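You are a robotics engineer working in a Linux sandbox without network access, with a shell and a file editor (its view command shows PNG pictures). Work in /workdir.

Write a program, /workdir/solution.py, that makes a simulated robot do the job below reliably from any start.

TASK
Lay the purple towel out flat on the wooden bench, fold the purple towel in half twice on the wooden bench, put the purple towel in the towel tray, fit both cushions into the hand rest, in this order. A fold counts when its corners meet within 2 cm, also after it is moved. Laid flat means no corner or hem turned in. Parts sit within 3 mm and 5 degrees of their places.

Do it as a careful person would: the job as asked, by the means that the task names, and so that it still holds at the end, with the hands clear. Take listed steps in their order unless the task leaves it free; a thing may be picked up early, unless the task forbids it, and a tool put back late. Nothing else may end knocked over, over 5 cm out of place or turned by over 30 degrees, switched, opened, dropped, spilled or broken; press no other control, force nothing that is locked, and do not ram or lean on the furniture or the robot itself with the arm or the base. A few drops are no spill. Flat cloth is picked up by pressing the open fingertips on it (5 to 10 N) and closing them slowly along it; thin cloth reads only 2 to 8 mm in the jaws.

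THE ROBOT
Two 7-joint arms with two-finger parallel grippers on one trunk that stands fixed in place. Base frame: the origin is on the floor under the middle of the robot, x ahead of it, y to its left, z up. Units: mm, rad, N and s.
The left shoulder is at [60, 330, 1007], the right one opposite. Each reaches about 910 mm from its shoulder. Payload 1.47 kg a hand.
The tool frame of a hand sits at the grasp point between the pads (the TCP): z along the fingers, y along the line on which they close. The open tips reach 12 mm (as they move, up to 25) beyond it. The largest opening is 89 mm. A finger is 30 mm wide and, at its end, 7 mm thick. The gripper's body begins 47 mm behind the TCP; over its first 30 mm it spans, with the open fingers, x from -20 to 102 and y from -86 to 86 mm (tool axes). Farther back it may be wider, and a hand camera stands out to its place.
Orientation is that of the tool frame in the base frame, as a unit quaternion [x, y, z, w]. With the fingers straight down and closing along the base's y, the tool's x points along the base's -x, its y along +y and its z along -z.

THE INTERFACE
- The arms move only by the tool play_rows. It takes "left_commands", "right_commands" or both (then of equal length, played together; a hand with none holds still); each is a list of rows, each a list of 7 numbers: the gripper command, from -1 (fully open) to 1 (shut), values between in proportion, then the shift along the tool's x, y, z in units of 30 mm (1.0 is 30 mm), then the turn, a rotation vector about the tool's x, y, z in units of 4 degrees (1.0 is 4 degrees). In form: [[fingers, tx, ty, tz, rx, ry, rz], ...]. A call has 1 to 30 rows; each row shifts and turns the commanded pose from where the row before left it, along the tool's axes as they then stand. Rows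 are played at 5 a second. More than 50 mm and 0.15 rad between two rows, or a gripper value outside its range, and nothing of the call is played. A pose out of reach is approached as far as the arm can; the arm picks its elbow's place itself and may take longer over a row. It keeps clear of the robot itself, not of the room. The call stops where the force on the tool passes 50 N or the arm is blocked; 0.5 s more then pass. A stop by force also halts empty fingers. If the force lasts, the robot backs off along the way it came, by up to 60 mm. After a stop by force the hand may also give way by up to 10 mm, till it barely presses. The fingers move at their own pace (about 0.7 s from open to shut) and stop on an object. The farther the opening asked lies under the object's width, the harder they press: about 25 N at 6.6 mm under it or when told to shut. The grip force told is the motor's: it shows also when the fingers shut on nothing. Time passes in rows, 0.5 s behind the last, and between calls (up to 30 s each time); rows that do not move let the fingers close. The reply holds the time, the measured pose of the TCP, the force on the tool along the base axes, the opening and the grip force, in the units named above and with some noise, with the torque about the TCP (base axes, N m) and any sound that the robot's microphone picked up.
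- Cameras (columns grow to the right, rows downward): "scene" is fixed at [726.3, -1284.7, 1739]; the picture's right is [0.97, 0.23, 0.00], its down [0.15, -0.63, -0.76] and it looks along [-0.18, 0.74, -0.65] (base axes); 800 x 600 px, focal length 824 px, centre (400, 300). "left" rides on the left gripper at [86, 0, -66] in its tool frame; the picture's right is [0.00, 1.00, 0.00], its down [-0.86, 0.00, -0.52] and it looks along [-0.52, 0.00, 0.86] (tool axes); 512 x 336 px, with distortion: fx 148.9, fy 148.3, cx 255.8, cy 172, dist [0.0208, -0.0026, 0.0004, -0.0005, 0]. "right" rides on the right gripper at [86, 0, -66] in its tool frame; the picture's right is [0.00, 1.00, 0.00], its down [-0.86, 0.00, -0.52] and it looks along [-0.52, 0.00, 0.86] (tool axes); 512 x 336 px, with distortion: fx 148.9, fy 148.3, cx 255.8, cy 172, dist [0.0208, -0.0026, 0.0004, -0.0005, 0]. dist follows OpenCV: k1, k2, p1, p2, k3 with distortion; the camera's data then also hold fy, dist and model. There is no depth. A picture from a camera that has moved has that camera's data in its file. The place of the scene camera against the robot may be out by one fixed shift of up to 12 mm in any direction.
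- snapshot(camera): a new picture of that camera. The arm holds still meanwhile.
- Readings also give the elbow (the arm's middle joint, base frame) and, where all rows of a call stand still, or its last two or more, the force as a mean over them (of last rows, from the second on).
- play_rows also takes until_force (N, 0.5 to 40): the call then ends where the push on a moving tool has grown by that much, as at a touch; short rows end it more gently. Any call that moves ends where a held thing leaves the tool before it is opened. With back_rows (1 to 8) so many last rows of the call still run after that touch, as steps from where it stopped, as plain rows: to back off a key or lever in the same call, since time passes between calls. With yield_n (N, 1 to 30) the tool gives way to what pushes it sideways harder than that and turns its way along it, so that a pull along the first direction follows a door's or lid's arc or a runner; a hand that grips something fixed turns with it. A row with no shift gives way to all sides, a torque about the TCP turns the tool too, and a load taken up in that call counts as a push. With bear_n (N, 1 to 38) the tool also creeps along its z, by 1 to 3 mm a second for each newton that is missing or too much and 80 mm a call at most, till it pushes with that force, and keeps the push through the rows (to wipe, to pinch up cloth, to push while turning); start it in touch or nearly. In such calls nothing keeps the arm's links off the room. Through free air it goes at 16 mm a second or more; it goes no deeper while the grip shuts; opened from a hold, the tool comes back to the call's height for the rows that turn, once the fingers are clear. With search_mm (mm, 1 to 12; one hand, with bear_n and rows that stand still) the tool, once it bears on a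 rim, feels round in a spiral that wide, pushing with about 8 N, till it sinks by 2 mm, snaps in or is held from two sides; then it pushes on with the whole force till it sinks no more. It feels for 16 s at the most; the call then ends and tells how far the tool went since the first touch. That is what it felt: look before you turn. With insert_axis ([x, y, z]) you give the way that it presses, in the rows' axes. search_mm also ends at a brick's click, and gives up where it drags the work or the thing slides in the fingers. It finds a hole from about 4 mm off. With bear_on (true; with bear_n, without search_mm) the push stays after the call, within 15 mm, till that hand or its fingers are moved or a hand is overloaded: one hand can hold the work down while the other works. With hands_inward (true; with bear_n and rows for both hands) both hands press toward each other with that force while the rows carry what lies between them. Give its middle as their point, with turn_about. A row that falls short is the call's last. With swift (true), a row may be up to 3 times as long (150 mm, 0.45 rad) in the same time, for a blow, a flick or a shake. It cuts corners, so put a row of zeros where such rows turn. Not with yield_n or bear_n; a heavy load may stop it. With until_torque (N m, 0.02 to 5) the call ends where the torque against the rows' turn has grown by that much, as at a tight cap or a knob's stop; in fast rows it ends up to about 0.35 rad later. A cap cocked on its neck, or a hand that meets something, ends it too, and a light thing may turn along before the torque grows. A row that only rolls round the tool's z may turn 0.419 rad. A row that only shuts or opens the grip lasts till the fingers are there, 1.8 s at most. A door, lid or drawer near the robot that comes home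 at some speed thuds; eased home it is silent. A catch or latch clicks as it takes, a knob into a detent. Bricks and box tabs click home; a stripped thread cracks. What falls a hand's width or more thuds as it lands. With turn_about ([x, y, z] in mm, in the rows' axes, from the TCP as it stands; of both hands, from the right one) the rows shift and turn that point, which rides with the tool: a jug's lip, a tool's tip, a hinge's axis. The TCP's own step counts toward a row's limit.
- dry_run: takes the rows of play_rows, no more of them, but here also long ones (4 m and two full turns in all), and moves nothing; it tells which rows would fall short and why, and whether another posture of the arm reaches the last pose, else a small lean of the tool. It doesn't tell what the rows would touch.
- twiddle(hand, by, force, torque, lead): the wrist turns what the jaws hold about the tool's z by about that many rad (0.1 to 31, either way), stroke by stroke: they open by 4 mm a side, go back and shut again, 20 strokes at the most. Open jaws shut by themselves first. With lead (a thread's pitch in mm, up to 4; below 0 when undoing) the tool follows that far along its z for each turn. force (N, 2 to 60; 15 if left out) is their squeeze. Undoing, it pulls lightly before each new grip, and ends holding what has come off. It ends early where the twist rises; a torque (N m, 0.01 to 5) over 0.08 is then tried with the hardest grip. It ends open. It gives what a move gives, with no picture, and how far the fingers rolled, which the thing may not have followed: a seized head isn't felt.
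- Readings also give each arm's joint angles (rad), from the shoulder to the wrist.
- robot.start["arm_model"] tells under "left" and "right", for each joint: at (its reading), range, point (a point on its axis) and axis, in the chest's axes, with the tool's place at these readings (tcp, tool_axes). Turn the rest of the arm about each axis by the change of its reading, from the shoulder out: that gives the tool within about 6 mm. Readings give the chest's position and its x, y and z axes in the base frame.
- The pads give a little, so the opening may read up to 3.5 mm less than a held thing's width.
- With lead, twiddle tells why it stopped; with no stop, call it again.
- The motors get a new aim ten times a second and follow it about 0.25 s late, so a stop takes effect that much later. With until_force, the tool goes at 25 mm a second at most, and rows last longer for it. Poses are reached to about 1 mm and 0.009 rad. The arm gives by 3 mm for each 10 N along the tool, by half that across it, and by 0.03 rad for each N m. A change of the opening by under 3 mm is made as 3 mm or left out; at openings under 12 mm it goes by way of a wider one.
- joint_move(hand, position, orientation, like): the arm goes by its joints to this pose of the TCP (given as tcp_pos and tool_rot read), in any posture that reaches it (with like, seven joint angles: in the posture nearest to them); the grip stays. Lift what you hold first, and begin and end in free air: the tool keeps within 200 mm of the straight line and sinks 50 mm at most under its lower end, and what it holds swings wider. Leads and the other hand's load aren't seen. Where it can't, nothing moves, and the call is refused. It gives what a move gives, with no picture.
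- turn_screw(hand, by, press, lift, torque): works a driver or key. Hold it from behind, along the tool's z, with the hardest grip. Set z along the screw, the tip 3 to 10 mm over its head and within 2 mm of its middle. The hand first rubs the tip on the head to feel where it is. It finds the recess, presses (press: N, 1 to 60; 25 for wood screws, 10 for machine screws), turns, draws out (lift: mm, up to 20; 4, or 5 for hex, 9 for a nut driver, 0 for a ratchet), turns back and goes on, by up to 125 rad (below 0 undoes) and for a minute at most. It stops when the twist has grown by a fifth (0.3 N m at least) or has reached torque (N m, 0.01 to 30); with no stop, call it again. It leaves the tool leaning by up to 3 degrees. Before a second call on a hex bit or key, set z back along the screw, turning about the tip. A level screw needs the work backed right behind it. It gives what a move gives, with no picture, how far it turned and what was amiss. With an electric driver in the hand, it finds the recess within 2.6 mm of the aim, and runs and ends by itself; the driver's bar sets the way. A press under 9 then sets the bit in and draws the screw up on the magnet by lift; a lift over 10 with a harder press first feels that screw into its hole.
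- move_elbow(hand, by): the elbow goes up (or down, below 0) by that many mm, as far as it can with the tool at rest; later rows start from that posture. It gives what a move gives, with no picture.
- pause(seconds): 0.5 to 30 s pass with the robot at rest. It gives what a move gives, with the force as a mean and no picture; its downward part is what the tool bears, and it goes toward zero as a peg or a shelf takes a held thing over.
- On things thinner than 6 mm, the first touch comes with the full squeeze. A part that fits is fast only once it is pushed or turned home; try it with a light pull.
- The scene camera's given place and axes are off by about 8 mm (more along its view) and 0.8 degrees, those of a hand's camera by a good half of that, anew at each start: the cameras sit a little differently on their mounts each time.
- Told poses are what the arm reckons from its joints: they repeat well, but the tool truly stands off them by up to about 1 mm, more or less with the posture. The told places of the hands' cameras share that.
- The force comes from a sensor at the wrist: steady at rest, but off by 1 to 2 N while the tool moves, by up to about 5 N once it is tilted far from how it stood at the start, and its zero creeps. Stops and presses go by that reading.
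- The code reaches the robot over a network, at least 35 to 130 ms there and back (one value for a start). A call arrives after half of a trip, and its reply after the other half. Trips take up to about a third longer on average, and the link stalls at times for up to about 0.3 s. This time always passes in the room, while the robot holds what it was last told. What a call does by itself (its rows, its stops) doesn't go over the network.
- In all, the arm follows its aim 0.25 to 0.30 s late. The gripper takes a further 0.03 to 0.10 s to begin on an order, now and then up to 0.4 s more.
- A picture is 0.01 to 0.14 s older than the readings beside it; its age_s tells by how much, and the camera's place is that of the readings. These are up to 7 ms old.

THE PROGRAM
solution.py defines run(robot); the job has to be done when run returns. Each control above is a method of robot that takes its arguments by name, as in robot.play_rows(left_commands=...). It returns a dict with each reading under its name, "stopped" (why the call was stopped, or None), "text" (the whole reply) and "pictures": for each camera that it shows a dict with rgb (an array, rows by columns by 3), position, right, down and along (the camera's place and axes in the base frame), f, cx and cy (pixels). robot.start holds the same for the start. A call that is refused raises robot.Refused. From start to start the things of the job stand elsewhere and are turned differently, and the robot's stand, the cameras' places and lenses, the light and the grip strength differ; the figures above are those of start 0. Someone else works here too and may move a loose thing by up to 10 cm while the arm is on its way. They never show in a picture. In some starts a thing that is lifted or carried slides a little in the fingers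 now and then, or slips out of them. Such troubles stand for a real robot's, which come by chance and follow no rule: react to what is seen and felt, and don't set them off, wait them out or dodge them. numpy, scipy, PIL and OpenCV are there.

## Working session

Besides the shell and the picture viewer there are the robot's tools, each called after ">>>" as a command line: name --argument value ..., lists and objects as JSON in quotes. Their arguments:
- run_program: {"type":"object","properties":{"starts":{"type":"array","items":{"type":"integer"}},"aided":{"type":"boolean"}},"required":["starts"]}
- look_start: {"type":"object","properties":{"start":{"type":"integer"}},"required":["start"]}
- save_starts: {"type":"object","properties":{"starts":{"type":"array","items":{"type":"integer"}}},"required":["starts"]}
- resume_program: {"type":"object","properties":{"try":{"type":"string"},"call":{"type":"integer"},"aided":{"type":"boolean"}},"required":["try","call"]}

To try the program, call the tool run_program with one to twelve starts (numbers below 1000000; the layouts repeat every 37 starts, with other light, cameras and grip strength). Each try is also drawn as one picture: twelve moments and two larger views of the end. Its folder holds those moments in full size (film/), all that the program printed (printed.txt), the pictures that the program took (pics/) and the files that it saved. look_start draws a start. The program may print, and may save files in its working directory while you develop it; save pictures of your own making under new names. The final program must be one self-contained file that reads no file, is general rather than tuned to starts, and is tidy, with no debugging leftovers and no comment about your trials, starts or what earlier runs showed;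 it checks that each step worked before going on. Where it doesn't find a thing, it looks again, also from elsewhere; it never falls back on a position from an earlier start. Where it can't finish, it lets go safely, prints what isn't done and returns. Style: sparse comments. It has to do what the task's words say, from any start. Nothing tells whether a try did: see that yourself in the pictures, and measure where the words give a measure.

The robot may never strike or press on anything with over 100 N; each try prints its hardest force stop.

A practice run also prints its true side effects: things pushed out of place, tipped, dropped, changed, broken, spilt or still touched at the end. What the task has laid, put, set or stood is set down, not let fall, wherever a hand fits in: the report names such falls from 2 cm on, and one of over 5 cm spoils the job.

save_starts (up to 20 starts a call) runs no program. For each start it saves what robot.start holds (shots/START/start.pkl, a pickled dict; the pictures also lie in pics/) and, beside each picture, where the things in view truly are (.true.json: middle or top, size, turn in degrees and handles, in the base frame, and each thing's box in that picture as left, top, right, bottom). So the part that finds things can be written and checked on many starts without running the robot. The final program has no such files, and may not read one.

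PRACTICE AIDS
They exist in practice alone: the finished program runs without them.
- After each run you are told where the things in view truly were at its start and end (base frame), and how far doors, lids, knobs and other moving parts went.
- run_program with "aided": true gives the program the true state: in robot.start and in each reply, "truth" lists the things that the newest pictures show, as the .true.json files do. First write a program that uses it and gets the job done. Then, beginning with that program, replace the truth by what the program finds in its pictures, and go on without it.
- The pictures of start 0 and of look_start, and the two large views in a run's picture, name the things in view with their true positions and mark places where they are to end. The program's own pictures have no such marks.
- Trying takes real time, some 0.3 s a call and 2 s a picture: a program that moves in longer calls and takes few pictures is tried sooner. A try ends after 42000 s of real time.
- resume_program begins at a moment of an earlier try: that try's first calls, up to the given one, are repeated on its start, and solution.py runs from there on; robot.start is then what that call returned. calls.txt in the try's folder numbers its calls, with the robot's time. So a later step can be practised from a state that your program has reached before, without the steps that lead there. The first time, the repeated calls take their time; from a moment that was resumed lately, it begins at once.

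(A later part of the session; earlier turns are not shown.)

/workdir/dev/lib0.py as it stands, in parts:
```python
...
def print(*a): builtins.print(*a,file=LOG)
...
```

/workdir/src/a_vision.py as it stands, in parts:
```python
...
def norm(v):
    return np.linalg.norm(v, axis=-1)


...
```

```bash
cd /workdir && cat src/a_vision.py src/b_plan.py src/c_things.py src/d_arms.py
```

```text
"""Flatten a towel, fold it twice, put it in its tray, then seat two cushions in a hand rest."""
from copy import copy
from itertools import combinations, product

import cv2
import numpy as np
from scipy import ndimage
from scipy.optimize import least_squares
from scipy.spatial.transform import Rotation

HANDS = ("left", "right")
SHOULDER = {"left": np.array([60.0, 330, 1007]), "right": np.array([60.0, -330, 1007])}
SIDE = {"left": 1, "right": -1}
OPEN = 89.0
LONG, SHORT, DIAGONAL = 400.0, 280.0, 488.0
# From a short hem to its first stripe, at the plain end and at the end with the white band.
FIRST_STRIPE = (90, 99)
TRAY, REST, CUSHION = np.array([[270.0, 220, 22], [188, 65, 58], [81, 53, 33]])
POCKET, POCKET_STEP, PAD_LEVEL = np.array([85.5, 56.5]), 46.0, 25.0
LENS = np.array([86.4, 0.0, -67.0])
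LENS_AXES = np.array([[0, 1, 0], [-0.8558, 0, -0.5173], [-0.5173, 0, 0.8558]]).T
# Outline of one open finger in the tool frame: two ends, outward side, number of probes.
FINGER_EDGES = [
    ((15.07, -46.5, 11.5), (15.07, -50.0, 11.5), (0, 0, 1), 3),
    ((11.0, -44.53, 11.63), (-11.0, -44.53, 11.63), (0, 1, 0), 8),
    ((-14.21, -44.48, 8.0), (-14.21, -44.48, -20.0), (0, 1, 0), 8),
    ((16.03, -51.33, 10.0), (16.03, -51.33, -1.0), (0, -1, 0), 6),
    ((8.27, -58.14, -6.0), (8.27, -58.14, -17.0), (0, -1, 0), 6),
    ((8.53, -63.31, -32.98), (8.62, -71.05, -40.89), (0, -1, 1), 8),
]
OUTLINE_BIAS = np.array([0, -0.2, 2.2, 0.6, -0.1, 0])


def unit(v):
    v = np.asarray(v, float)
    return v / np.maximum(np.linalg.norm(v, axis=-1, keepdims=True), 1e-9)


def norm(v):
    return np.linalg.norm(v, axis=-1)


def ray(degrees):
    a = np.radians(degrees)
    return np.stack([np.cos(a), np.sin(a)], -1)


def bearing(v):
    v = np.asarray(v, float)
    return np.degrees(np.arctan2(v[..., 1], v[..., 0]))


def wrap(degrees, period=360):
    return (degrees + period / 2) % period - period / 2


def across(v):
    v = np.asarray(v, float)
    return np.stack([-v[..., 1], v[..., 0]], -1)


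def turned(v, degrees):
    return v[..., :1] * ray(degrees) + v[..., 1:] * ray(np.add(degrees, 90))


def raised(xy, z):
    xy = np.asarray(xy, float)[..., :2]
    return np.concatenate([xy, np.broadcast_to(z, xy.shape[:-1])[..., None]], -1)


def disc(radius):
    return cv2.getStructuringElement(cv2.MORPH_ELLIPSE, (2 * radius + 1,) * 2)


def sample(image, uv):
    at = [uv[..., 1], uv[..., 0]]
    if image.ndim == 2:
        return ndimage.map_coordinates(image, at, order=1, mode="nearest")
    return np.stack([sample(image[..., k], uv) for k in range(image.shape[2])], -1)


class View:
    """A picture with its camera; mount is the hand camera's offset (mm, centiradians)."""

    def __init__(self, picture, mount=None):
        self.rgb = picture["rgb"].astype(np.float32)
        self.focal = np.array([picture["f"], picture.get("fy", picture["f"])])
        self.centre = np.array([picture["cx"], picture["cy"]])
        self.dist = np.array(picture.get("dist", np.zeros(5)), float)
        self.axes = np.array([picture[k] for k in ("right", "down", "along")], float).T
        self.place = np.array(picture["position"], float)
        if mount is not None:
            self.place = self.place + self.axes @ mount[:3]
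            self.axes = self.axes @ Rotation.from_rotvec(mount[3:] / 100).as_matrix()

    def project(self, points):
        q = (points - self.place) @ self.axes
        depth = np.maximum(q[..., 2], 1e-3)
        u, v = np.clip(q[..., 0] / depth, -2.5, 2.5), np.clip(q[..., 1] / depth, -2.5, 2.5)
        k1, k2, p1, p2, k3 = self.dist
        r = u * u + v * v
        gain = 1 + r * (k1 + r * (k2 + r * k3))
        bent = [u * gain + 2 * p1 * u * v + p2 * (r + 2 * u * u), v * gain + p1 * (r + 2 * v * v) + 2 * p2 * u * v]
        return np.stack(bent, -1) * self.focal + self.centre

    def to_plane(self, uv, z):
        q = ((np.asarray(uv, float) - self.centre) / self.focal).reshape(-1, 1, 2)
        q = cv2.undistortPoints(q, np.eye(3), self.dist).reshape(np.shape(uv))
        d = raised(q, 1.0) @ self.axes.T
        return (self.place + d * ((z - self.place[2]) / np.minimum(d[..., 2:], -1e-3)))[..., :2]

    def inside(self, uv, margin=1):
        h, w = self.rgb.shape[:2]
        return (uv >= margin).all(-1) & (uv[..., 0] < w - 1 - margin) & (uv[..., 1] < h - 1 - margin)


def finger_probes():
    rows = []
    for a, b, out, count in FINGER_EDGES:
        for mirror in ((1, 1, 1), (1, -1, 1)):
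            for p in np.linspace(a, b, count):
                rows.append(np.array([p, unit(np.subtract(b, a)), out]) * mirror)
    return np.moveaxis(np.array(rows), 1, 0)


def edge_normals(view, points, along, out):
    uv = view.project(points)
    n = unit(across(view.project(points + 0.1 * along) - uv))
    return uv, n * np.sign((n * (view.project(points + 0.1 * out) - uv)).sum(-1))[..., None]


def strongest_rise(image, uv, n, span):
    """Place and size of the steepest rise of image along each normal."""
    steps = np.arange(-span - 1, span + 1.01, 0.25)
    profile = sample(image, uv[:, None] + steps[:, None] * n[:, None])
    rise = profile[:, 8:] - profile[:, :-8]
    best = rise.argmax(1)
    j, i = np.clip(best, 2, rise.shape[1] - 3), np.arange(len(uv))
    a, b, c = rise[i, j - 2], rise[i, j], rise[i, j + 2]
    shift = steps[j + 4] + 0.5 * np.clip(0.5 * (a - c) / np.minimum(a - 2 * b + c, -1e-6), -1, 1)
    return uv + shift[:, None] * n, np.where(best == j, b, 0)


def calibrate(picture):
    """Mount offset of a hand camera from the outline of its open fingers."""
    own = dict(picture, position=LENS, right=LENS_AXES[:, 0], down=LENS_AXES[:, 1], along=LENS_AXES[:, 2])
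    points, along, out = finger_probes()
    view = View(own)
    light = np.clip((cv2.GaussianBlur(view.rgb.max(2), (0, 0), 1.0) - 55) / 40, 0, 1)
    grey = cv2.GaussianBlur(view.rgb.mean(2), (0, 0), 0.7)
    _, n = edge_normals(view, points, along, out)
    side = np.arange(-10, 10.1, 1.25)
    shifts = np.stack(np.meshgrid(side, side, np.arange(-18, 18.1, 2)), -1).reshape(-1, 3)
    uv = view.project(points - (shifts @ LENS_AXES.T)[:, None])
    score = (sample(light, uv + 2.5 * n) - sample(light, uv - 2.5 * n)).mean(1)
    mount = np.r_[shifts[score.argmax()], 0, 0, 0]
    for span in (4, 3, 2):
        uv, n = edge_normals(View(own, mount), points, along, out)
        found, rise = strongest_rise(grey, uv, n, span)
        good = (rise > 15) & view.inside(uv, 3)

        def misfit(m):
            off = ((View(own, m).project(points) - found) * n).sum(1)
            return np.r_[off[good] / 0.25, m[:3] / 5, m[3:] / 0.5]

        mount = least_squares(misfit, mount, loss="soft_l1").x
    return mount - OUTLINE_BIAS


class Plan:
    """A view flattened onto a level plane. Rows run along x, columns along y."""

    def __init__(self, view, low, high, z, cell=1.0):
        self.low, self.cell, self.z = np.array(low, float), cell, z
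        axes = [np.arange(a, b, cell) for a, b in zip(low, high)]
        self.xy = np.stack(np.meshgrid(*axes, indexing="ij"), -1)
        uv = view.project(raised(self.xy, z)).astype(np.float32)
        self.seen = view.inside(uv)
        self.rgb = cv2.remap(cv2.GaussianBlur(view.rgb, (0, 0), 0.6), uv, None, cv2.INTER_LINEAR)
        log = np.log(self.rgb + 8)
        self.light = log[..., 1]
        tint = log[..., [2, 0]] - log[..., 1:2] - wood_tint(view)
        self.blue, self.red = tint[..., 0], tint[..., 1]
        lit = self.seen & (self.rgb.max(2) > 45)
        self.wood = lit & (np.abs(self.blue) < 0.11) & (np.abs(self.red) < 0.08)
        self.purple = lit & (self.blue > 0.42) & (self.red < 0.06) & (self.red > -0.16)
        self.pink = lit & (self.blue > 0.22) & (self.red > 0.09)
        self.grey = lit & (np.abs(self.blue - 0.29) < 0.12) & (self.red < -0.09)
        self.gold = lit & (self.blue < -0.11)
        self.glint = lit & (self.rgb[..., 1] > 225) & (self.rgb[..., 2] < 215)

    def at(self, layer, xy):
        return sample(layer.astype(np.float32), ((np.asarray(xy) - self.low) / self.cell)[..., ::-1])

    def outline(self, mask):
        """Anticlockwise outline of the largest blob, a point a millimetre."""
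        found, _ = cv2.findContours(mask.astype(np.uint8), cv2.RETR_EXTERNAL, cv2.CHAIN_APPROX_NONE)
        line = max(found, key=cv2.contourArea)[:, 0, ::-1] * self.cell + self.low
        line = ndimage.gaussian_filter1d(line, 1.2, axis=0, mode="wrap")
        if cv2.contourArea(line.astype(np.float32), True) < 0:
            line = line[::-1]
        line = np.vstack([line, line[:1]])
        arc = np.r_[0, np.cumsum(norm(np.diff(line, axis=0)))]
        return np.stack([np.interp(np.arange(0, arc[-1], 1.0), arc, c) for c in line.T], -1)


def wood_tint(view):
    log = np.log(cv2.blur(view.rgb, (3, 3))[::3, ::3].reshape(-1, 3) + 8)
    tint = log[:, [2, 0]] - log[:, 1:2]
    mode = np.array([-0.34, 0.2])
    for radius in (0.18, 0.1, 0.06, 0.05):
        near = tint[(norm(tint - mode) < radius) & (log[:, 1] > 4)]
        if len(near) > 50:
            mode = np.median(near, 0)
    return mode


def blobs(mask, least):
    """Masks of the connected parts with at least so many cells, largest first."""
    count, labels, stats, _ = cv2.connectedComponentsWithStats(mask.astype(np.uint8))
    order = sorted(range(1, count), key=lambda k: -stats[k, cv2.CC_STAT_AREA])
    return [labels == k for k in order if stats[k, cv2.CC_STAT_AREA] >= least]


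def opened(mask, radius):
    return cv2.morphologyEx(mask.astype(np.uint8), cv2.MORPH_OPEN, disc(radius)) > 0


def closed(mask, radius):
    return cv2.morphologyEx(mask.astype(np.uint8), cv2.MORPH_CLOSE, disc(radius)) > 0


def grown(mask, radius):
    return cv2.dilate(mask.astype(np.uint8), disc(radius)) > 0


def fit_line(points):
    """Middle, direction (first to last point) and scatter of points along a line."""
    middle = points.mean(0)
    _, spread, axes = np.linalg.svd(points - middle, full_matrices=False)
    return middle, axes[0] * np.sign(axes[0] @ (points[-1] - points[0]) + 1e-9), spread[1] / len(points) ** 0.5


def crossing(p, d, q, e):
    return p + d * ((q - p) @ across(e)) / (d @ across(e))


class Box:
    """A thing with a rectangular outline; turn is the bearing of its long side, fit how plain that outline was."""

    def __init__(self, middle, turn, size, height, fit=0.0):
        self.middle, self.turn, self.size, self.height, self.fit = np.array(middle), turn, np.array(size), height, fit

    def own(self, xy):
        return turned(xy - self.middle, -self.turn)

    def gap(self, xy):
        return norm(np.maximum(np.abs(self.own(xy)) - self.size / 2, 0))

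    def settled(self, plan, rectangles):
        """The box shifted to where each (layer, middle, half size) is higher inside its sides than outside."""
        outs = np.repeat(ray(np.arange(4) * 90), 15, 0)
        square = outs + across(outs) * np.tile(np.linspace(-0.75, 0.75, 15), 4)[:, None]
        best, grid = np.r_[self.middle, self.turn], np.array(list(product(range(-4, 5), repeat=3)))
        for step in (2.0, 0.7, 0.25):
            trials, score = best + grid * step * (1, 1, 0.7), 0
            for layer, middle, half in rectangles:
                rims = (middle + square * half + outs * off for off in (-1.2, 1.2))
                inner, outer = (plan.at(layer, trials[:, None, :2] + turned(rim, trials[:, 2:])) for rim in rims)
                score += np.nan_to_num(np.tanh(inner - outer)).mean(1) / len(rectangles)
            best = trials[np.argmax(score - 1e-4 * norm(grid))]
        return Box(best[:2], best[2], self.size, self.height, score.max())


def boxes_in(plan, mask, height, least):
    """The smallest rectangles round the blobs of a mask, largest first."""
    found = []
    for blob in blobs(mask, least / plan.cell ** 2):
        middle, size, turn = cv2.minAreaRect(plan.xy[blob].astype(np.float32))
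        found.append(Box(middle, turn + 90 * (size[1] > size[0]), sorted(size, reverse=True), height))
    return found


def close_plan(view, box, top):
    reach = norm(box.size) / 2 + 20
    return Plan(view, box.middle - reach, box.middle + reach, top + box.height, 0.7)


def tray_in(view, top):
    plan = Plan(view, (150, -900), (1000, 100), top + TRAY[2], 2.0)
    for box in boxes_in(plan, closed(opened(plan.grey, 1), 2), TRAY[2], 15000):
        if (np.abs(box.size - TRAY[:2]) < 22).all():
            plan = close_plan(view, box, top)
            box = Box(box.middle, box.turn, TRAY[:2], TRAY[2])
            return box.settled(plan, [(ndimage.gaussian_filter(plan.grey * 2.5, 3), 0, box.size / 2)])


def rest_in(view, top):
    """The hand rest, from the edges of its frame and pockets that no cushion hides."""
    plan = Plan(view, (350, -900), (1050, 100), top + REST[2], 3.0)
    looks = ((plan.gold | plan.glint) + 0.6 * plan.pink - plan.wood).astype(np.float32)
    offsets = np.moveaxis(np.mgrid[-34:35, -34:35], 0, -1) * plan.cell
    shapes = [Box((0, 0), turn, REST[:2], REST[2]).gap(offsets) == 0 for turn in range(0, 180, 4)]
    match = np.array([cv2.filter2D(looks, -1, shape / shape.sum()) for shape in shapes])
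    best = np.unravel_index(match.argmax(), match.shape)
    box = Box(plan.xy[best[1:]], 4.0 * best[0], REST[:2], REST[2])
    if match.max() < 0.45 or plan.gold[box.gap(plan.xy) < 5].sum() < 40:
        return None
    plan = close_plan(view, box, top)
    light = np.where(grown(opened(plan.pink | (plan.rgb.max(2) < 60), 3), 3), np.nan, plan.light)
    pockets = [(-4 * light, (side * POCKET_STEP, 0), POCKET / 2) for side in (-1, 1)]
    return box.settled(plan, [(3 * light - 5 * plan.blue, 0, box.size / 2)] + pockets)


def cushion_at(view, top, guess):
    """The cushion near a guess, from the outline of its pad, which looks wider from aside."""
    box = Box(guess.middle, guess.turn, CUSHION[:2], guess.height)
    plan = close_plan(view, box, top)
    slants = (np.outer([1, -1], box.own(view.place[:2])) - box.size / 2) / (view.place[2] - plan.z)
    ahead, behind = box.size / 2 + np.interp(slants, [-1.1, -0.4, 0, 0.8], [3.4, 0.2, 0.6, 8.6])
    pad = ndimage.gaussian_filter(plan.pink * 2.0, 2)
    return box.settled(plan, [(pad, (ahead - behind) / 2, (ahead + behind) / 2)])


def cushions_in(view, top, base):
    plan = Plan(view, (250, -900), (1050, 100), top + base + PAD_LEVEL, 1.5)
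    return boxes_in(plan, opened(plan.pink, 3), base + PAD_LEVEL, 1000)


def pose(point, turn, lean=(0, 0)):
    """TCP, bearing of the camera side, and the fingers' lean from straight down (degrees toward x and y)."""
    return np.r_[point, turn, lean].astype(float)


def frame(at):
    lean = Rotation.from_rotvec([at[5], -at[4], 0], degrees=True)
    return (lean * Rotation.from_euler("xz", [180, at[3]], degrees=True)).as_matrix()


def shifted(at, by):
    return at + np.r_[by, np.zeros(6 - len(by))]


def tip_length(opening):
    return float(np.interp(opening, [0, 20, 40, 60, 89], [24.4, 25, 24, 20.9, 12.1]))


def heading(hand, point):
    return bearing(np.asarray(point)[:2] - SHOULDER[hand][:2])


def wrist_turn(hand, point, turn, period=180, near=None):
    """The equivalent turn that is nearest to the middle of the wrist's range."""
    near = heading(hand, point) if near is None else near
    return near + wrap(turn - near, period)


def hand_gap(p, t, q, u):
    """How far apart two hands stay, seen from above, at these points and turns."""
    discs, radii = np.array([[0, 0], [78, 0], [0, 35], [0, -35]]), np.array([48, 36, 30, 30])
    return (norm((p + turned(discs, t))[:, None] - q - turned(discs, u)) - radii - radii[:, None]).min()


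def wrist_turns(grips):
    """Half turns to add to each hand's (point, turn) stations, to spare the wrists and keep the hands apart."""
    def strain(extra):
        ways = [[(np.asarray(p), t + e) for p, t in way] for way, e in zip(grips.values(), extra)]
        rolls = [[abs(t - heading(hand, p)) for p, t in way] for hand, way in zip(grips, ways)]
        cost = sum(max(roll) + 10 * max(max(roll) - 125, 0) + 100 * max(roll[0] - 160, 0) for roll in rolls)
        return cost + sum(30 * max(40 - hand_gap(*a, *b), 0) for a, b in (zip(*ways) if len(ways) == 2 else ()))
    return dict(zip(grips, min(product(range(-540, 541, 180), repeat=len(grips)), key=strain)))


def wrist(hand, at):
    """The wrist's place, seen from the shoulder."""
    return at[:3] - 247 * frame(at)[:, 2] - SHOULDER[hand]


def slack(hand, at):
    """How much of the arm's length is left at this pose."""
    axis, reach = frame(at)[:, 2], wrist(hand, at)
    along = reach @ axis
    return 630 - np.hypot(along, norm(reach - along * axis) - 76)


def twist(hand, angles):
    """How far the upper arm is turned from its best set, which keeps the left elbow off the wall."""
    return angles[2] - 0.1 * angles[6] - (0.3 if hand == "left" else 0)


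def elbow_room(left, right):
    """How far apart the arms stay, seen from above, with the hands at these spots."""
    lines = [np.linspace(SHOULDER[hand][:2], spot, 40) for hand, spot in zip(HANDS, (left, right))]
    return norm(lines[0][:, None] - lines[1]).min()


class Arms:
    def __init__(self, robot):
        self.robot = robot
        self.state = robot.start
        self.model = robot.start["arm_model"]
        self.jaws = {hand: OPEN for hand in HANDS}

    def read(self, hand, name):
        return np.array(self.state[f"{hand}_{name}"], float)

    def at(self, hand):
        point = self.read(hand, "tcp_pos")
        axes = Rotation.from_quat(self.read(hand, "tool_rot")).as_matrix()
        lean = unit(axes[:2, 2]) * np.degrees(np.arccos(np.clip(-axes[2, 2], -1, 1)))
        upright = Rotation.from_rotvec([-lean[1], lean[0], 0], degrees=True).as_matrix() @ axes
        roll = np.degrees(self.read(hand, "joint angles")[6]) * (1 if hand == "left" else -1)
        return pose(point, wrist_turn(hand, point, bearing(upright[:, 0]), 360, heading(hand, point) + roll), lean)

    def swivel(self, hand):
        """Degrees by which the elbow has swung out of the arm's upright plane."""
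        axis = unit(wrist(hand, self.at(hand)))
        side = unit(np.cross(axis, [0, 0, 1]))
        elbow = self.read(hand, "elbow") - SHOULDER[hand]
        return abs(bearing([elbow @ np.cross(side, axis), elbow @ side]))

    def posture(self, hand, at):
        """Joint angles for a pose with the elbow on top."""
        model = {key: np.array(value) for key, value in self.model[hand].items()}

        def misfit(angles):
            point, axes = model["tcp"], model["tool_axes"].T
            turns = Rotation.from_rotvec(model["axis"] * (angles - model["at"])[:, None]).as_matrix()
            for turn, pivot in zip(turns[::-1], model["point"][::-1]):
                point, axes = turn @ (point - pivot) + pivot, turn @ axes
            off = point + (0, 0, SHOULDER[hand][2]) - at[:3]
            return np.r_[off, 300 * (axes - frame(at)).ravel(), 50 * twist(hand, angles)]

        side, way = 1 if hand == "left" else -1, heading(hand, at)
        return least_squares(misfit, np.radians([-side * way, 15, 0, 100, 0, 70, side * (at[3] - way)])).x

    def raise_elbow(self, hand):
        """Brings the elbow back on top; for free air only."""
        if self.swivel(hand) > 28 or not -0.14 < twist(hand, self.read(hand, "joint angles")) < 0.3:
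            note("raise", hand, round(self.swivel(hand)), round(twist(hand, self.read(hand, "joint angles")), 2))  # dev
            try:
                self.state = self.robot.joint_move(
                    hand=hand, position=self.read(hand, "tcp_pos").tolist(),
                    orientation=self.read(hand, "tool_rot").tolist(), like=self.posture(hand, self.at(hand)).tolist())
            except self.robot.Refused:
                self.state = self.robot.move_elbow(hand=hand, by=250)
                note("refused", hand)  # dev

    def play(self, rows, **options):
        self.state = self.robot.play_rows(**{f"{hand}_commands": rows[hand] for hand in rows}, **options)
        return not self.state["stopped"]

    def row(self, hand, start=None, end=None):
        step = np.zeros(6)
        if start is not None:
            axes = frame(start)
            step[:3] = axes.T @ (end[:3] - start[:3]) / 30
            step[3:] = Rotation.from_matrix(axes.T @ frame(end)).as_rotvec(degrees=True) / 4
        return [float(np.clip(1 - 2 * self.jaws[hand] / OPEN, -1, 1))] + step.tolist()

    def move(self, ways, step=45, **options):
        """Takes the hands together through their poses; False if something stopped them."""
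        ways = {hand: np.vstack([self.at(hand), way]) for hand, way in ways.items()}
        legs = np.abs(np.diff(list(ways.values()), axis=1))
        cost = np.maximum(norm(legs[..., :3]) / step, (legs[..., 3] + norm(legs[..., 4:])) / 7.5).max(0)
        clock = np.r_[0, np.cumsum(np.maximum(np.ceil(cost), 1))]
        ticks = np.arange(clock[-1] + 1)
        ways = {hand: np.stack([np.interp(ticks, clock, c) for c in way.T], -1) for hand, way in ways.items()}
        first = 0
        while first < len(ticks) - 1:
            low = [hand for hand in ways if self.swivel(hand) > 35]
            for hand in low:
                note("swivel", hand, self.swivel(hand), self.at(hand))  # dev
                self.state = self.robot.move_elbow(hand=hand, by=250)
            count = 5 if any(self.swivel(hand) > 35 for hand in low) else 30
            parts = {hand: way[first:first + count + 1] for hand, way in ways.items()}
            if not self.play({h: [self.row(h, a, b) for a, b in zip(p, p[1:])] for h, p in parts.items()}, **options):
                return False
            first += count
        return True

    def trace(self, ways, openings):
        """One row for each pose, with its own opening."""
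        rows = {hand: [] for hand in ways}
        for hand, way in ways.items():
            for start, end, self.jaws[hand] in zip([self.at(hand), *way], way, openings):
                rows[hand].append(self.row(hand, start, end))
        return self.play(rows)

    def shift(self, hands, by, step=45, **options):
        return self.move({hand: shifted(self.at(hand), by) for hand in hands}, step, **options)

    def grip(self, hands, *openings, **options):
        rows = {hand: [] for hand in hands}
        for opening in openings:
            for hand in hands:
                self.jaws[hand] = opening
                rows[hand].append(self.row(hand))
        return self.play(rows, **options)

    def sweep(self, still, start, end, **options):
        """Opens or shuts the jaws step by step, while the finger on the given side stays where it is."""
        stages = np.linspace(max(start, 4), max(end, 4), 5)
        rows = {}
        for hand, side in still.items():
            at = self.at(hand)
            axis = frame(at)[:, 1]
            step = shifted(at, axis * np.sign(axis[:2] @ side) * (stages[0] - stages[1]) / 2)
            rows[hand] = []
            for k, opening in enumerate([start, *stages[1:-1], end]):
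                self.jaws[hand] = opening
                rows[hand].append(self.row(hand, at, step) if k < 4 else self.row(hand))
        return self.play(rows, **options)

    def width(self, hand):
        return float(self.read(hand, "gripper_width"))
```

```bash
cd /workdir && cp solution.py /tmp/solution_044.py && cp -r src /tmp/src_044
```

```text
(no output)
```

>>> run_program --starts '[100,101,102,103,104,105,106,107,108,109,110,111]'

```text
start 100: the program ran to its end; ended at 299 s after 157 calls; force stops 0; side effects: none; picture: runs/044_start100/film.png
truly, at the start (base frame, mm): purple towel middle [491.0, 193.0, 762.0], its own corners [[408.0, 249.0, 743.0], [491.0, 139.0, 743.0], [605.0, 165.0, 744.0], [443.0, 269.0, 759.0]], 25% lying open; wooden bench top [680.0, -145.0, 740.0], turned 90.0 degrees; mani tray top [452.0, -517.0, 744.0], turned -91.0 degrees; hand rest middle [769.0, -447.0, 769.0], turned -94.0 degrees; cushion middle [644.0, -380.0, 756.0], turned 89.0 degrees; cushion middle [664.0, -575.0, 756.0], turned -77.0 degrees; towel tray middle [452.0, -517.0, 751.0], turned -91.0 degrees
truly, at the end (base frame, mm): purple towel middle [452.0, -515.0, 758.0], its own corners [[357.0, -445.0, 760.0], [361.0, -447.0, 753.0], [365.0, -447.0, 747.0], [375.0, -446.0, 768.0]], 25% lying open; wooden bench top [680.0, -145.0, 740.0], turned 90.0 degrees; mani tray top [452.0, -517.0, 744.0], turned -91.0 degrees; hand rest middle [769.0, -447.0, 769.0], turned -94.0 degrees; cushion middle [765.0, -494.0, 806.0], turned 86.0 degrees; cushion middle [772.0, -402.0, 806.0], turned -94.0 degrees; towel tray middle [452.0, -517.0, 751.0], turned -91.0 degrees

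start 101: the program ran to its end; ended at 1362 s after 657 calls; force stops 0; side effects: none; picture: runs/044_start101/film.png
truly, at the start (base frame, mm): purple towel middle [401.0, 227.0, 762.0], its own corners [[353.0, 313.0, 743.0], [374.0, 174.0, 743.0], [492.0, 150.0, 747.0], [394.0, 318.0, 756.0]], 26% lying open; wooden bench top [630.0, -145.0, 740.0], turned 90.0 degrees; mani tray top [410.0, -501.0, 744.0], turned -90.0 degrees; hand rest middle [700.0, -429.0, 769.0], turned -88.0 degrees; cushion middle [609.0, -419.0, 756.0], turned -82.0 degrees; cushion middle [602.0, -587.0, 756.0], turned -77.0 degrees; towel tray middle [410.0, -501.0, 751.0], turned -90.0 degrees
truly, at the end (base frame, mm): purple towel middle [400.0, -489.0, 758.0], its own corners [[301.0, -423.0, 756.0], [306.0, -426.0, 751.0], [315.0, -426.0, 747.0], [318.0, -427.0, 768.0]], 25% lying open; wooden bench top [630.0, -145.0, 740.0], turned 90.0 degrees; mani tray top [404.0, -493.0, 744.0], turned -90.0 degrees; hand rest middle [700.0, -429.0, 769.0], turned -88.0 degrees; cushion middle [699.0, -383.0, 806.0], turned -88.0 degrees; cushion middle [701.0, -476.0, 806.0], turned -88.0 degrees; towel tray middle [404.0, -493.0, 751.0], turned -90.0 degrees

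start 102: the program ran to its end; ended at 744 s after 374 calls; force stops 0; side effects: none; picture: runs/044_start102/film.png
truly, at the start (base frame, mm): purple towel middle [476.0, 199.0, 762.0], its own corners [[392.0, 253.0, 743.0], [479.0, 146.0, 743.0], [592.0, 173.0, 744.0], [424.0, 276.0, 750.0]], 25% lying open; wooden bench top [630.0, -145.0, 740.0], turned 90.0 degrees; mani tray top [378.0, -513.0, 744.0], turned -93.0 degrees; hand rest middle [742.0, -401.0, 769.0], turned -107.0 degrees; cushion middle [599.0, -429.0, 756.0], turned -105.0 degrees; cushion middle [610.0, -576.0, 756.0], turned -52.0 degrees; towel tray middle [378.0, -513.0, 751.0], turned -93.0 degrees
truly, at the end (base frame, mm): purple towel middle [375.0, -510.0, 758.0], its own corners [[292.0, -443.0, 765.0], [291.0, -442.0, 747.0], [283.0, -442.0, 753.0], [282.0, -439.0, 760.0]], 25% lying open; wooden bench top [630.0, -145.0, 740.0], turned 90.0 degrees; mani tray top [378.0, -513.0, 744.0], turned -93.0 degrees; hand rest middle [742.0, -401.0, 769.0], turned -107.0 degrees; cushion middle [755.0, -357.0, 806.0], turned -107.0 degrees; cushion middle [728.0, -446.0, 806.0], turned 73.0 degrees; towel tray middle [378.0, -513.0, 751.0], turned -93.0 degrees

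start 103: the program ran to its end; ended at 313 s after 165 calls; force stops 0; side effects: none; picture: runs/044_start103/film.png
truly, at the start (base frame, mm): purple towel middle [389.0, 162.0, 761.0], its own corners [[299.0, 209.0, 743.0], [390.0, 106.0, 743.0], [503.0, 151.0, 743.0], [361.0, 313.0, 743.0]], 28% lying open; wooden bench top [680.0, -195.0, 740.0], turned 90.0 degrees; mani tray top [451.0, -533.0, 744.0], turned -85.0 degrees; hand rest middle [793.0, -510.0, 769.0], turned 49.0 degrees; cushion middle [646.0, -440.0, 756.0], turned -84.0 degrees; cushion middle [644.0, -642.0, 756.0], turned -86.0 degrees; towel tray middle [451.0, -533.0, 751.0], turned -85.0 degrees
truly, at the end (base frame, mm): purple towel middle [448.0, -530.0, 758.0], its own corners [[342.0, -478.0, 760.0], [346.0, -483.0, 754.0], [353.0, -478.0, 748.0], [357.0, -478.0, 767.0]], 25% lying open; wooden bench top [680.0, -195.0, 740.0], turned 90.0 degrees; mani tray top [451.0, -533.0, 744.0], turned -85.0 degrees; hand rest middle [793.0, -510.0, 769.0], turned 49.0 degrees; cushion middle [823.0, -474.0, 806.0], turned -131.0 degrees; cushion middle [763.0, -546.0, 806.0], turned 49.0 degrees; towel tray middle [451.0, -533.0, 751.0], turned -85.0 degrees

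start 104: the program ran to its end; ended at 3522 s after 1661 calls; force stops 0; side effects: none; picture: runs/044_start104/film.png
truly, at the start (base frame, mm): purple towel middle [411.0, 406.0, 762.0], its own corners [[327.0, 467.0, 743.0], [402.0, 351.0, 743.0], [521.0, 369.0, 745.0], [405.0, 560.0, 744.0]], 29% lying open; wooden bench top [630.0, 5.0, 740.0], turned 90.0 degrees; mani tray top [398.0, -371.0, 744.0], turned -93.0 degrees; hand rest middle [704.0, -290.0, 769.0], turned 78.0 degrees; cushion middle [588.0, -240.0, 756.0], turned -91.0 degrees; cushion middle [588.0, -423.0, 756.0], turned -89.0 degrees; towel tray middle [398.0, -371.0, 751.0], turned -93.0 degrees
truly, at the end (base frame, mm): purple towel middle [389.0, -362.0, 758.0], its own corners [[304.0, -299.0, 768.0], [304.0, -296.0, 747.0], [298.0, -294.0, 752.0], [299.0, -289.0, 764.0]], 23% lying open; wooden bench top [630.0, 5.0, 740.0], turned 90.0 degrees; mani tray top [394.0, -364.0, 744.0], turned -94.0 degrees; hand rest middle [704.0, -294.0, 769.0], turned 77.0 degrees; cushion middle [693.0, -339.0, 806.0], turned -102.0 degrees; cushion middle [714.0, -249.0, 806.0], turned 77.0 degrees; towel tray middle [394.0, -364.0, 751.0], turned -94.0 degrees

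start 105: the program ran to its end; ended at 317 s after 166 calls; force stops 0; side effects: none; picture: runs/044_start105/film.png
truly, at the start (base frame, mm): purple towel middle [431.0, 245.0, 762.0], its own corners [[365.0, 317.0, 743.0], [414.0, 191.0, 743.0], [535.0, 182.0, 748.0], [444.0, 394.0, 743.0]], 28% lying open; wooden bench top [630.0, -145.0, 740.0], turned 90.0 degrees; mani tray top [390.0, -513.0, 744.0], turned -100.0 degrees; hand rest middle [737.0, -399.0, 769.0], turned 79.0 degrees; cushion middle [605.0, -382.0, 756.0], turned -78.0 degrees; cushion middle [621.0, -576.0, 756.0], turned -63.0 degrees; towel tray middle [390.0, -513.0, 751.0], turned -100.0 degrees
truly, at the end (base frame, mm): purple towel middle [389.0, -509.0, 758.0], its own corners [[296.0, -436.0, 761.0], [304.0, -438.0, 753.0], [307.0, -435.0, 748.0], [316.0, -440.0, 765.0]], 25% lying open; wooden bench top [630.0, -145.0, 740.0], turned 90.0 degrees; mani tray top [390.0, -513.0, 744.0], turned -100.0 degrees; hand rest middle [737.0, -399.0, 769.0], turned 79.0 degrees; cushion middle [729.0, -444.0, 806.0], turned 79.0 degrees; cushion middle [746.0, -354.0, 806.0], turned 79.0 degrees; towel tray middle [390.0, -513.0, 751.0], turned -100.0 degrees

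start 106: the program ran to its end; ended at 1609 s after 813 calls; force stops 0; side effects: none; picture: runs/044_start106/film.png
truly, at the start (base frame, mm): purple towel middle [445.0, 223.0, 763.0], its own corners [[393.0, 311.0, 743.0], [418.0, 172.0, 743.0], [539.0, 158.0, 746.0], [437.0, 313.0, 751.0]], 25% lying open; wooden bench top [630.0, -145.0, 740.0], turned 90.0 degrees; mani tray top [400.0, -490.0, 744.0], turned -90.0 degrees; hand rest middle [736.0, -522.0, 769.0], turned -9.0 degrees; cushion middle [603.0, -383.0, 756.0], turned 60.0 degrees; cushion middle [588.0, -552.0, 756.0], turned -93.0 degrees; towel tray middle [400.0, -490.0, 751.0], turned -90.0 degrees
truly, at the end (base frame, mm): purple towel middle [396.0, -489.0, 760.0], its own corners [[303.0, -427.0, 752.0], [302.0, -423.0, 757.0], [313.0, -424.0, 768.0], [305.0, -431.0, 747.0]], 25% lying open; wooden bench top [630.0, -145.0, 740.0], turned 90.0 degrees; mani tray top [400.0, -490.0, 744.0], turned -90.0 degrees; hand rest middle [736.0, -522.0, 769.0], turned -9.0 degrees; cushion middle [691.0, -514.0, 806.0], turned -9.0 degrees; cushion middle [781.0, -528.0, 806.0], turned 171.0 degrees; towel tray middle [400.0, -490.0, 751.0], turned -90.0 degrees

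start 107: the program ran to its end; ended at 309 s after 166 calls; force stops 0; side effects: none; picture: runs/044_start107/film.png
truly, at the start (base frame, mm): purple towel middle [500.0, 375.0, 762.0], its own corners [[429.0, 444.0, 743.0], [489.0, 320.0, 743.0], [604.0, 308.0, 743.0], [468.0, 460.0, 748.0]], 26% lying open; wooden bench top [730.0, 5.0, 740.0], turned 90.0 degrees; mani tray top [506.0, -354.0, 744.0], turned -92.0 degrees; hand rest middle [838.0, -376.0, 769.0], turned 74.0 degrees; cushion middle [725.0, -272.0, 756.0], turned -95.0 degrees; cushion middle [719.0, -387.0, 756.0], turned -82.0 degrees; towel tray middle [506.0, -354.0, 751.0], turned -92.0 degrees
truly, at the end (base frame, mm): purple towel middle [499.0, -356.0, 760.0], its own corners [[403.0, -286.0, 760.0], [403.0, -300.0, 754.0], [409.0, -300.0, 748.0], [419.0, -288.0, 766.0]], 25% lying open; wooden bench top [730.0, 5.0, 740.0], turned 90.0 degrees; mani tray top [506.0, -354.0, 744.0], turned -92.0 degrees; hand rest middle [836.0, -375.0, 769.0], turned 74.0 degrees; cushion middle [849.0, -330.0, 806.0], turned -106.0 degrees; cushion middle [823.0, -421.0, 806.0], turned -106.0 degrees; towel tray middle [506.0, -354.0, 751.0], turned -92.0 degrees

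start 108: the program ran to its end; ended at 349 s after 182 calls; force stops 0; side effects: none; picture: runs/044_start108/film.png
truly, at the start (base frame, mm): purple towel middle [449.0, 349.0, 762.0], its own corners [[384.0, 421.0, 743.0], [432.0, 295.0, 743.0], [554.0, 284.0, 746.0], [462.0, 498.0, 743.0]], 28% lying open; wooden bench top [730.0, 5.0, 740.0], turned 90.0 degrees; mani tray top [485.0, -363.0, 744.0], turned -87.0 degrees; hand rest middle [838.0, -242.0, 769.0], turned 43.0 degrees; cushion middle [681.0, -250.0, 756.0], turned -109.0 degrees; cushion middle [713.0, -421.0, 756.0], turned -83.0 degrees; towel tray middle [485.0, -363.0, 751.0], turned -87.0 degrees
truly, at the end (base frame, mm): purple towel middle [478.0, -362.0, 759.0], its own corners [[386.0, -317.0, 769.0], [384.0, -311.0, 747.0], [377.0, -307.0, 752.0], [376.0, -304.0, 758.0]], 24% lying open; wooden bench top [730.0, 5.0, 740.0], turned 90.0 degrees; mani tray top [485.0, -363.0, 744.0], turned -87.0 degrees; hand rest middle [838.0, -242.0, 769.0], turned 43.0 degrees; cushion middle [871.0, -210.0, 806.0], turned -137.0 degrees; cushion middle [804.0, -273.0, 806.0], turned 43.0 degrees; towel tray middle [485.0, -363.0, 751.0], turned -87.0 degrees

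start 109: the program ran to its end; ended at 1253 s after 622 calls; force stops 0; side effects: none; picture: runs/044_start109/film.png
truly, at the start (base frame, mm): purple towel middle [380.0, 243.0, 762.0], its own corners [[303.0, 310.0, 743.0], [369.0, 189.0, 743.0], [483.0, 181.0, 743.0], [354.0, 322.0, 757.0]], 26% lying open; wooden bench top [630.0, -95.0, 740.0], turned 90.0 degrees; mani tray top [400.0, -450.0, 744.0], turned -88.0 degrees; hand rest middle [739.0, -498.0, 769.0], turned -163.0 degrees; cushion middle [605.0, -364.0, 756.0], turned -84.0 degrees; cushion middle [588.0, -482.0, 756.0], turned -86.0 degrees; towel tray middle [400.0, -450.0, 751.0], turned -88.0 degrees
truly, at the end (base frame, mm): purple towel middle [401.0, -449.0, 759.0], its own corners [[314.0, -379.0, 753.0], [311.0, -378.0, 764.0], [318.0, -387.0, 768.0], [316.0, -381.0, 747.0]], 24% lying open; wooden bench top [630.0, -95.0, 740.0], turned 90.0 degrees; mani tray top [400.0, -453.0, 744.0], turned -87.0 degrees; hand rest middle [739.0, -498.0, 769.0], turned -163.0 degrees; cushion middle [783.0, -484.0, 806.0], turned 17.0 degrees; cushion middle [696.0, -511.0, 806.0], turned -163.0 degrees; towel tray middle [400.0, -453.0, 751.0], turned -87.0 degrees

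start 110: the program ran to its end; ended at 494 s after 247 calls; force stops 0; side effects: none; picture: runs/044_start110/film.png
truly, at the start (base frame, mm): purple towel middle [432.0, 226.0, 762.0], its own corners [[356.0, 294.0, 743.0], [418.0, 171.0, 743.0], [534.0, 162.0, 743.0], [443.0, 381.0, 744.0]], 29% lying open; wooden bench top [630.0, -95.0, 740.0], turned 90.0 degrees; mani tray top [378.0, -459.0, 744.0], turned -87.0 degrees; hand rest middle [746.0, -357.0, 769.0], turned -89.0 degrees; cushion middle [600.0, -341.0, 756.0], turned -58.0 degrees; cushion middle [626.0, -548.0, 756.0], turned 12.0 degrees; towel tray middle [378.0, -459.0, 751.0], turned -87.0 degrees
truly, at the end (base frame, mm): purple towel middle [375.0, -454.0, 761.0], its own corners [[288.0, -403.0, 766.0], [288.0, -399.0, 747.0], [278.0, -397.0, 754.0], [275.0, -399.0, 765.0]], 24% lying open; wooden bench top [630.0, -95.0, 740.0], turned 90.0 degrees; mani tray top [378.0, -459.0, 744.0], turned -87.0 degrees; hand rest middle [746.0, -357.0, 769.0], turned -89.0 degrees; cushion middle [745.0, -312.0, 806.0], turned 91.0 degrees; cushion middle [747.0, -402.0, 806.0], turned -89.0 degrees; towel tray middle [378.0, -459.0, 751.0], turned -87.0 degrees

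start 111: the program ran to its end; ended at 468 s after 244 calls; force stops 0; side effects: none; picture: runs/044_start111/film.png
truly, at the start (base frame, mm): purple towel middle [491.0, 140.0, 762.0], its own corners [[407.0, 194.0, 743.0], [494.0, 86.0, 743.0], [607.0, 108.0, 743.0], [438.0, 218.0, 755.0]], 26% lying open; wooden bench top [730.0, -145.0, 740.0], turned 90.0 degrees; mani tray top [500.0, -501.0, 744.0], turned -94.0 degrees; hand rest middle [845.0, -401.0, 769.0], turned -79.0 degrees; cushion middle [708.0, -434.0, 756.0], turned -70.0 degrees; cushion middle [711.0, -569.0, 756.0], turned -34.0 degrees; towel tray middle [500.0, -501.0, 751.0], turned -94.0 degrees
truly, at the end (base frame, mm): purple towel middle [500.0, -503.0, 759.0], its own corners [[420.0, -427.0, 753.0], [416.0, -422.0, 761.0], [427.0, -428.0, 767.0], [419.0, -429.0, 747.0]], 25% lying open; wooden bench top [730.0, -145.0, 740.0], turned 90.0 degrees; mani tray top [499.0, -501.0, 744.0], turned -94.0 degrees; hand rest middle [837.0, -400.0, 769.0], turned -77.0 degrees; cushion middle [848.0, -445.0, 806.0], turned -77.0 degrees; cushion middle [827.0, -354.0, 806.0], turned -77.0 degrees; towel tray middle [499.0, -501.0, 751.0], turned -94.0 degrees
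```

```bash
cd /workdir && ls runs/044_start100 && cat runs/044_start1*/printed.txt | head -20; python3 - <<'E'
import numpy as np, itertools
R={100:([[357,-445,760],[361,-447,753],[365,-447,747],[375,-446,768]],[769,-447,-94],[[765,-494,86],[772,-402,-94]]),
101:([[301,-423,756],[306,-426,751],[315,-426,747],[318,-427,768]],[700,-429,-88],[[699,-383,-88],[701,-476,-88]]),
102:([[292,-443,765],[291,-442,747],[283,-442,753],[282,-439,760]],[742,-401,-107],[[755,-357,-107],[728,-446,73]]),
103:([[342,-478,760],[346,-483,754],[353,-478,748],[357,-478,767]],[793,-510,49],[[823,-474,-131],[763,-546,49]]),
104:([[304,-299,768],[304,-296,747],[298,-294,752],[299,-289,764]],[704,-294,77],[[693,-339,-102],[714,-249,77]]),
105:([[296,-436,761],[304,-438,753],[307,-435,748],[316,-440,765]],[737,-399,79],[[729,-444,79],[746,-354,79]]),
106:([[303,-427,752],[302,-423,757],[313,-424,768],[305,-431,747]],[736,-522,-9],[[691,-514,-9],[781,-528,171]]),
107:([[403,-286,760],[403,-300,754],[409,-300,748],[419,-288,766]],[836,-375,74],[[849,-330,-106],[823,-421,-106]]),
108:([[386,-317,769],[384,-311,747],[377,-307,752],[376,-304,758]],[838,-242,43],[[871,-210,-137],[804,-273,43]]),
109:([[314,-379,753],[311,-378,764],[318,-387,768],[316,-381,747]],[739,-498,-163],[[783,-484,17],[696,-511,-163]]),
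110:([[288,-403,766],[288,-399,747],[278,-397,754],[275,-399,765]],[746,-357,-89],[[745,-312,91],[747,-402,-89]]),
111:([[420,-427,753],[416,-422,761],[427,-428,767],[419,-429,747]],[837,-400,-77],[[848,-445,-77],[827,-354,-77]])}
for s,(C,r,cs) in R.items():
    C=np.array(C,float); C=C[np.argsort(C[:,2])]
    D=np.linalg.norm(C[:,None,:2]-C[:,:2],axis=-1); D3=np.linalg.norm(C[:,None]-C,axis=-1)
    a=np.radians(r[2]); M=np.array([[np.cos(a),np.sin(a)],[-np.sin(a),np.cos(a)]])
    rel=[(M@(np.array(c[:2])-r[:2])).round(1).tolist() for c in cs]
    print(s,'xy max %.1f'%D.max(),'pairs 12 %.0f 34 %.0f 23 %.0f 14 %.0f 13 %.0f 24 %.0f'%(D[0,1],D[2,3],D[1,2],D[0,3],D[0,2],D[1,3]),'3D max %.1f'%D3.max(),rel)
E
```

```text
calls.txt
film
film.png
pics
printed.txt
solution.py
100 xy max 18.0 pairs 12 4 34 18 23 4 14 10 13 8 24 14 3D max 23.3 [[47.2, -0.7], [-45.1, -0.1]]
101 xy max 17.5 pairs 12 9 34 17 23 6 14 3 13 14 24 12 3D max 21.2 [[-46.0, 0.6], [47.0, -0.6]]
102 xy max 10.8 pairs 12 8 34 11 23 3 14 1 13 9 24 9 3D max 18.1 [[-45.9, -0.4], [47.1, -0.2]]
103 xy max 15.0 pairs 12 9 34 15 23 6 14 4 13 11 24 12 3D max 19.4 [[46.9, 1.0], [-46.9, -1.0]]
104 xy max 11.2 pairs 12 6 34 11 23 5 14 3 13 9 24 8 3D max 21.2 [[-46.3, 0.6], [46.1, 0.4]]
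105 xy max 20.4 pairs 12 4 34 20 23 8 14 10 13 11 24 12 3D max 20.8 [[-45.7, -0.7], [45.9, -0.2]]
106 xy max 11.0 pairs 12 4 34 11 23 4 14 11 13 9 24 10 3D max 23.5 [[-45.7, 0.9], [45.4, 1.1]]
107 xy max 20.0 pairs 12 6 34 16 23 14 14 16 13 15 24 20 3D max 23.8 [[46.8, -0.1], [-47.8, -0.2]]
108 xy max 16.4 pairs 12 8 34 16 23 3 14 6 13 11 24 13 3D max 22.9 [[46.0, 0.9], [-46.0, 0.5]]
109 xy max 11.4 pairs 12 3 34 11 23 3 14 6 13 6 24 9 3D max 21.9 [[-46.2, -0.5], [44.9, -0.1]]
110 xy max 13.6 pairs 12 10 34 14 23 4 14 4 13 13 24 12 3D max 22.2 [[-45.0, -0.2], [45.0, 0.2]]
111 xy max 12.5 pairs 12 2 34 13 23 6 14 8 13 8 24 7 3D max 21.6 [[46.3, 0.6], [-47.1, 0.6]]
```

```bash
cd /workdir && head -c 1500 runs/044_start105/calls.txt; echo; ls runs/044_start105/pics | head -80 | tr '\n' ' '; echo; cat runs/044_start105/pics/$(ls runs/044_start105/pics | grep json | tail -1); for s in 100 101 102 103 104 105 106 107 108 109 110 111; do echo $s $(ls runs/044_start$s/pics | grep -c png) $(stat -c %y runs/044_start$s/film.png | cut -c12-19); done; cat /tmp/v8.py; cat /tmp/v20.py
```

```text
1 1.7 s joint_move
2 3.4 s joint_move
3 9.4 s play_rows
4 10.7 s joint_move
5 10.8 s snapshot
6 12.3 s play_rows
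7 13.2 s play_rows
8 17.4 s play_rows
9 19.0 s play_rows
10 20.2 s play_rows
11 23.0 s play_rows
12 24.2 s joint_move
13 24.2 s snapshot
14 27.2 s play_rows
15 28.2 s joint_move
16 29.4 s play_rows
17 31.0 s play_rows
18 37.4 s play_rows
19 40.8 s play_rows
20 42.6 s play_rows
21 43.8 s play_rows
22 45.1 s play_rows
23 46.3 s joint_move
24 48.9 s play_rows
25 49.0 s snapshot
26 52.8 s play_rows
27 54.6 s joint_move
28 56.6 s play_rows
29 58.2 s play_rows
30 60.6 s play_rows
31 63.8 s play_rows
32 65.2 s play_rows
33 71.8 s play_rows
34 73.6 s play_rows
35 75.0 s play_rows
36 76.3 s play_rows
37 77.5 s joint_move
38 78.4 s joint_move
39 82.8 s play_rows
40 82.8 s snapshot
41 87.0 s play_rows
42 88.8 s joint_move
43 90.2 s play_rows
44 91.7 s play_rows
45 98.1 s play_rows
46 102.9 s play_rows
47 104.5 s play_rows
48 109.1 s play_rows
49 110.9 s play_rows
50 112.9 s play_rows
51 114.2 s play_rows
52 115.5 s joint_move
53 120.9 s play_rows
54 123.5 s joint_move
55 125.6 s joint_move
56 125.6 s snapshot
57 130.1 s play_rows
58 131.9 s joint_move
59 133.9 s play_rows
60 135.5 s play_rows
61 137.9 s play_rows
62 141.7 s play_rows
63 141.7 s snapshot
64 141.8 s snapshot
65 143.4 s play_rows
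66 143.4 s snapshot
67 143.4 s snapshot
68 144.3 s play_rows
69 147.1 s play_rows
70 148.8 s play_rows
71 149.7 s play_rows
72 149.8 s snapshot
73 150.8 s play_rows
74 150.9 s snapshot

000_left.json 000_left.png 000_right.json 000_right.png 000_scene.json 000_scene.png 006_right.json 006_right.png 016_left.json 016_left.png 032_left.json 032_left.png 052_left.json 052_left.png 073_left.json 073_left.png 082_left.json 082_left.png 083_right.json 083_right.png 085_left.json 085_left.png 086_right.json 086_right.png 092_left.json 092_left.png 094_right.json 094_right.png 101_left.json 101_left.png 109_left.json 109_left.png 115_left.json 115_left.png 119_right.json 119_right.png 122_right.json 122_right.png 124_left.json 124_left.png 143_right.json 143_right.png 145_right.json 145_right.png 147_right.json 147_right.png 151_right.json 151_right.png 153_right.json 153_right.png 157_right.json 157_right.png 172_right.json 172_right.png 180_right.json 180_right.png 194_right.json 194_right.png 
{"position": [740.2, -400.4, 969.0], "right": [-0.003, -1.0, -0.0069], "down": [-0.9435, 0.0005, 0.3312], "along": [-0.3312, 0.0076, -0.9435], "f": 148.9, "cx": 255.8, "cy": 172.0, "fy": 148.3, "dist": [0.0208, -0.0026, 0.0004, -0.0005, 0], "model": "radial", "age_s": 0.102}100 29 00:00:00
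101 100 00:00:00
102 60 00:00:00
103 30 00:00:00
104 221 00:00:00
105 29 00:00:00
106 130 00:00:00
107 31 00:00:00
108 31 00:00:00
109 99 00:00:00
110 42 00:00:00
111 42 00:00:00
exec(open('/workdir/dev/d.py').read())
np.set_printoptions(precision=0,legacy='1.25'); import re
R={}
for r in sys.argv[1:]:
  for f in sorted(glob.glob('/workdir/runs/%s*/k*.pkl'%r)):
    p,t,m,corner,outs=load(f); v=View(p,m); layers=int(f[-6]); C=np.array(thing(t,'purple towel')[0]['own_corners'],float)
    S=C[np.argsort(norm(C[:,:2]-corner))[:layers]]; S=S[np.argsort(S[:,2])]; Q=S[:,:2]@outs.T
    o,tp=stack_in(Plan(v,corner-90,corner+90,740+5*layers,.5),corner,outs); D=norm(Q[:,None]-Q).max()
    R.setdefault(f[-6:-4],[]).append(('%s %d,%d>%d,%d D%d'%(f.split('start')[1].split('/')[0],*np.round(Q.max(0)-Q[-1]),*np.round(o-tp),round(D))).ljust(20))
for k,L in R.items():
    print(k)
    for i in range(0,len(L),7): print('  ',*L[i:i+7])
exec(open('/workdir/dev/d.py').read())
ims=[]
for f in sorted(glob.glob('/workdir/runs/042*/k*_4r.pkl')):
    p,t,m,corner,outs=load(f); v=View(p,m); C=np.array(thing(t,'purple towel')[0]['own_corners'],float)
    a,b=np.meshgrid(np.arange(-70,30,.3),np.arange(30,-70,-.3)); Q=raised(corner+a[...,None]*outs[0]+b[...,None]*outs[1],760)
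    uv=v.project(Q).astype(np.float32); im=np.clip(cv2.remap(v.rgb,uv[...,0],uv[...,1],cv2.INTER_CUBIC)*1.3,0,255).astype(np.uint8)
    k=int(np.argmin(C[:,2]))
    if C[k,2]>750: k=int(np.argmax(C[:,2]))^1
    for n,i in enumerate([k,3-k,(3-k)^1,k^1]):
        q=(C[i,:2]-corner)@outs.T; px=(int((q[0]+70)/.3),int((30-q[1])/.3)); cv2.circle(im,px,2,(0,255,0),-1); cv2.putText(im,str(n+1),px,0,.5,(255,255,0),1)
    cv2.putText(im,f.split('/')[3],(5,15),0,.5,(0,0,0),1); ims.append(im)
Image.fromarray(np.vstack([np.hstack(ims[i:i+5]) for i in (0,5)])).save('/workdir/view/a.png')
```

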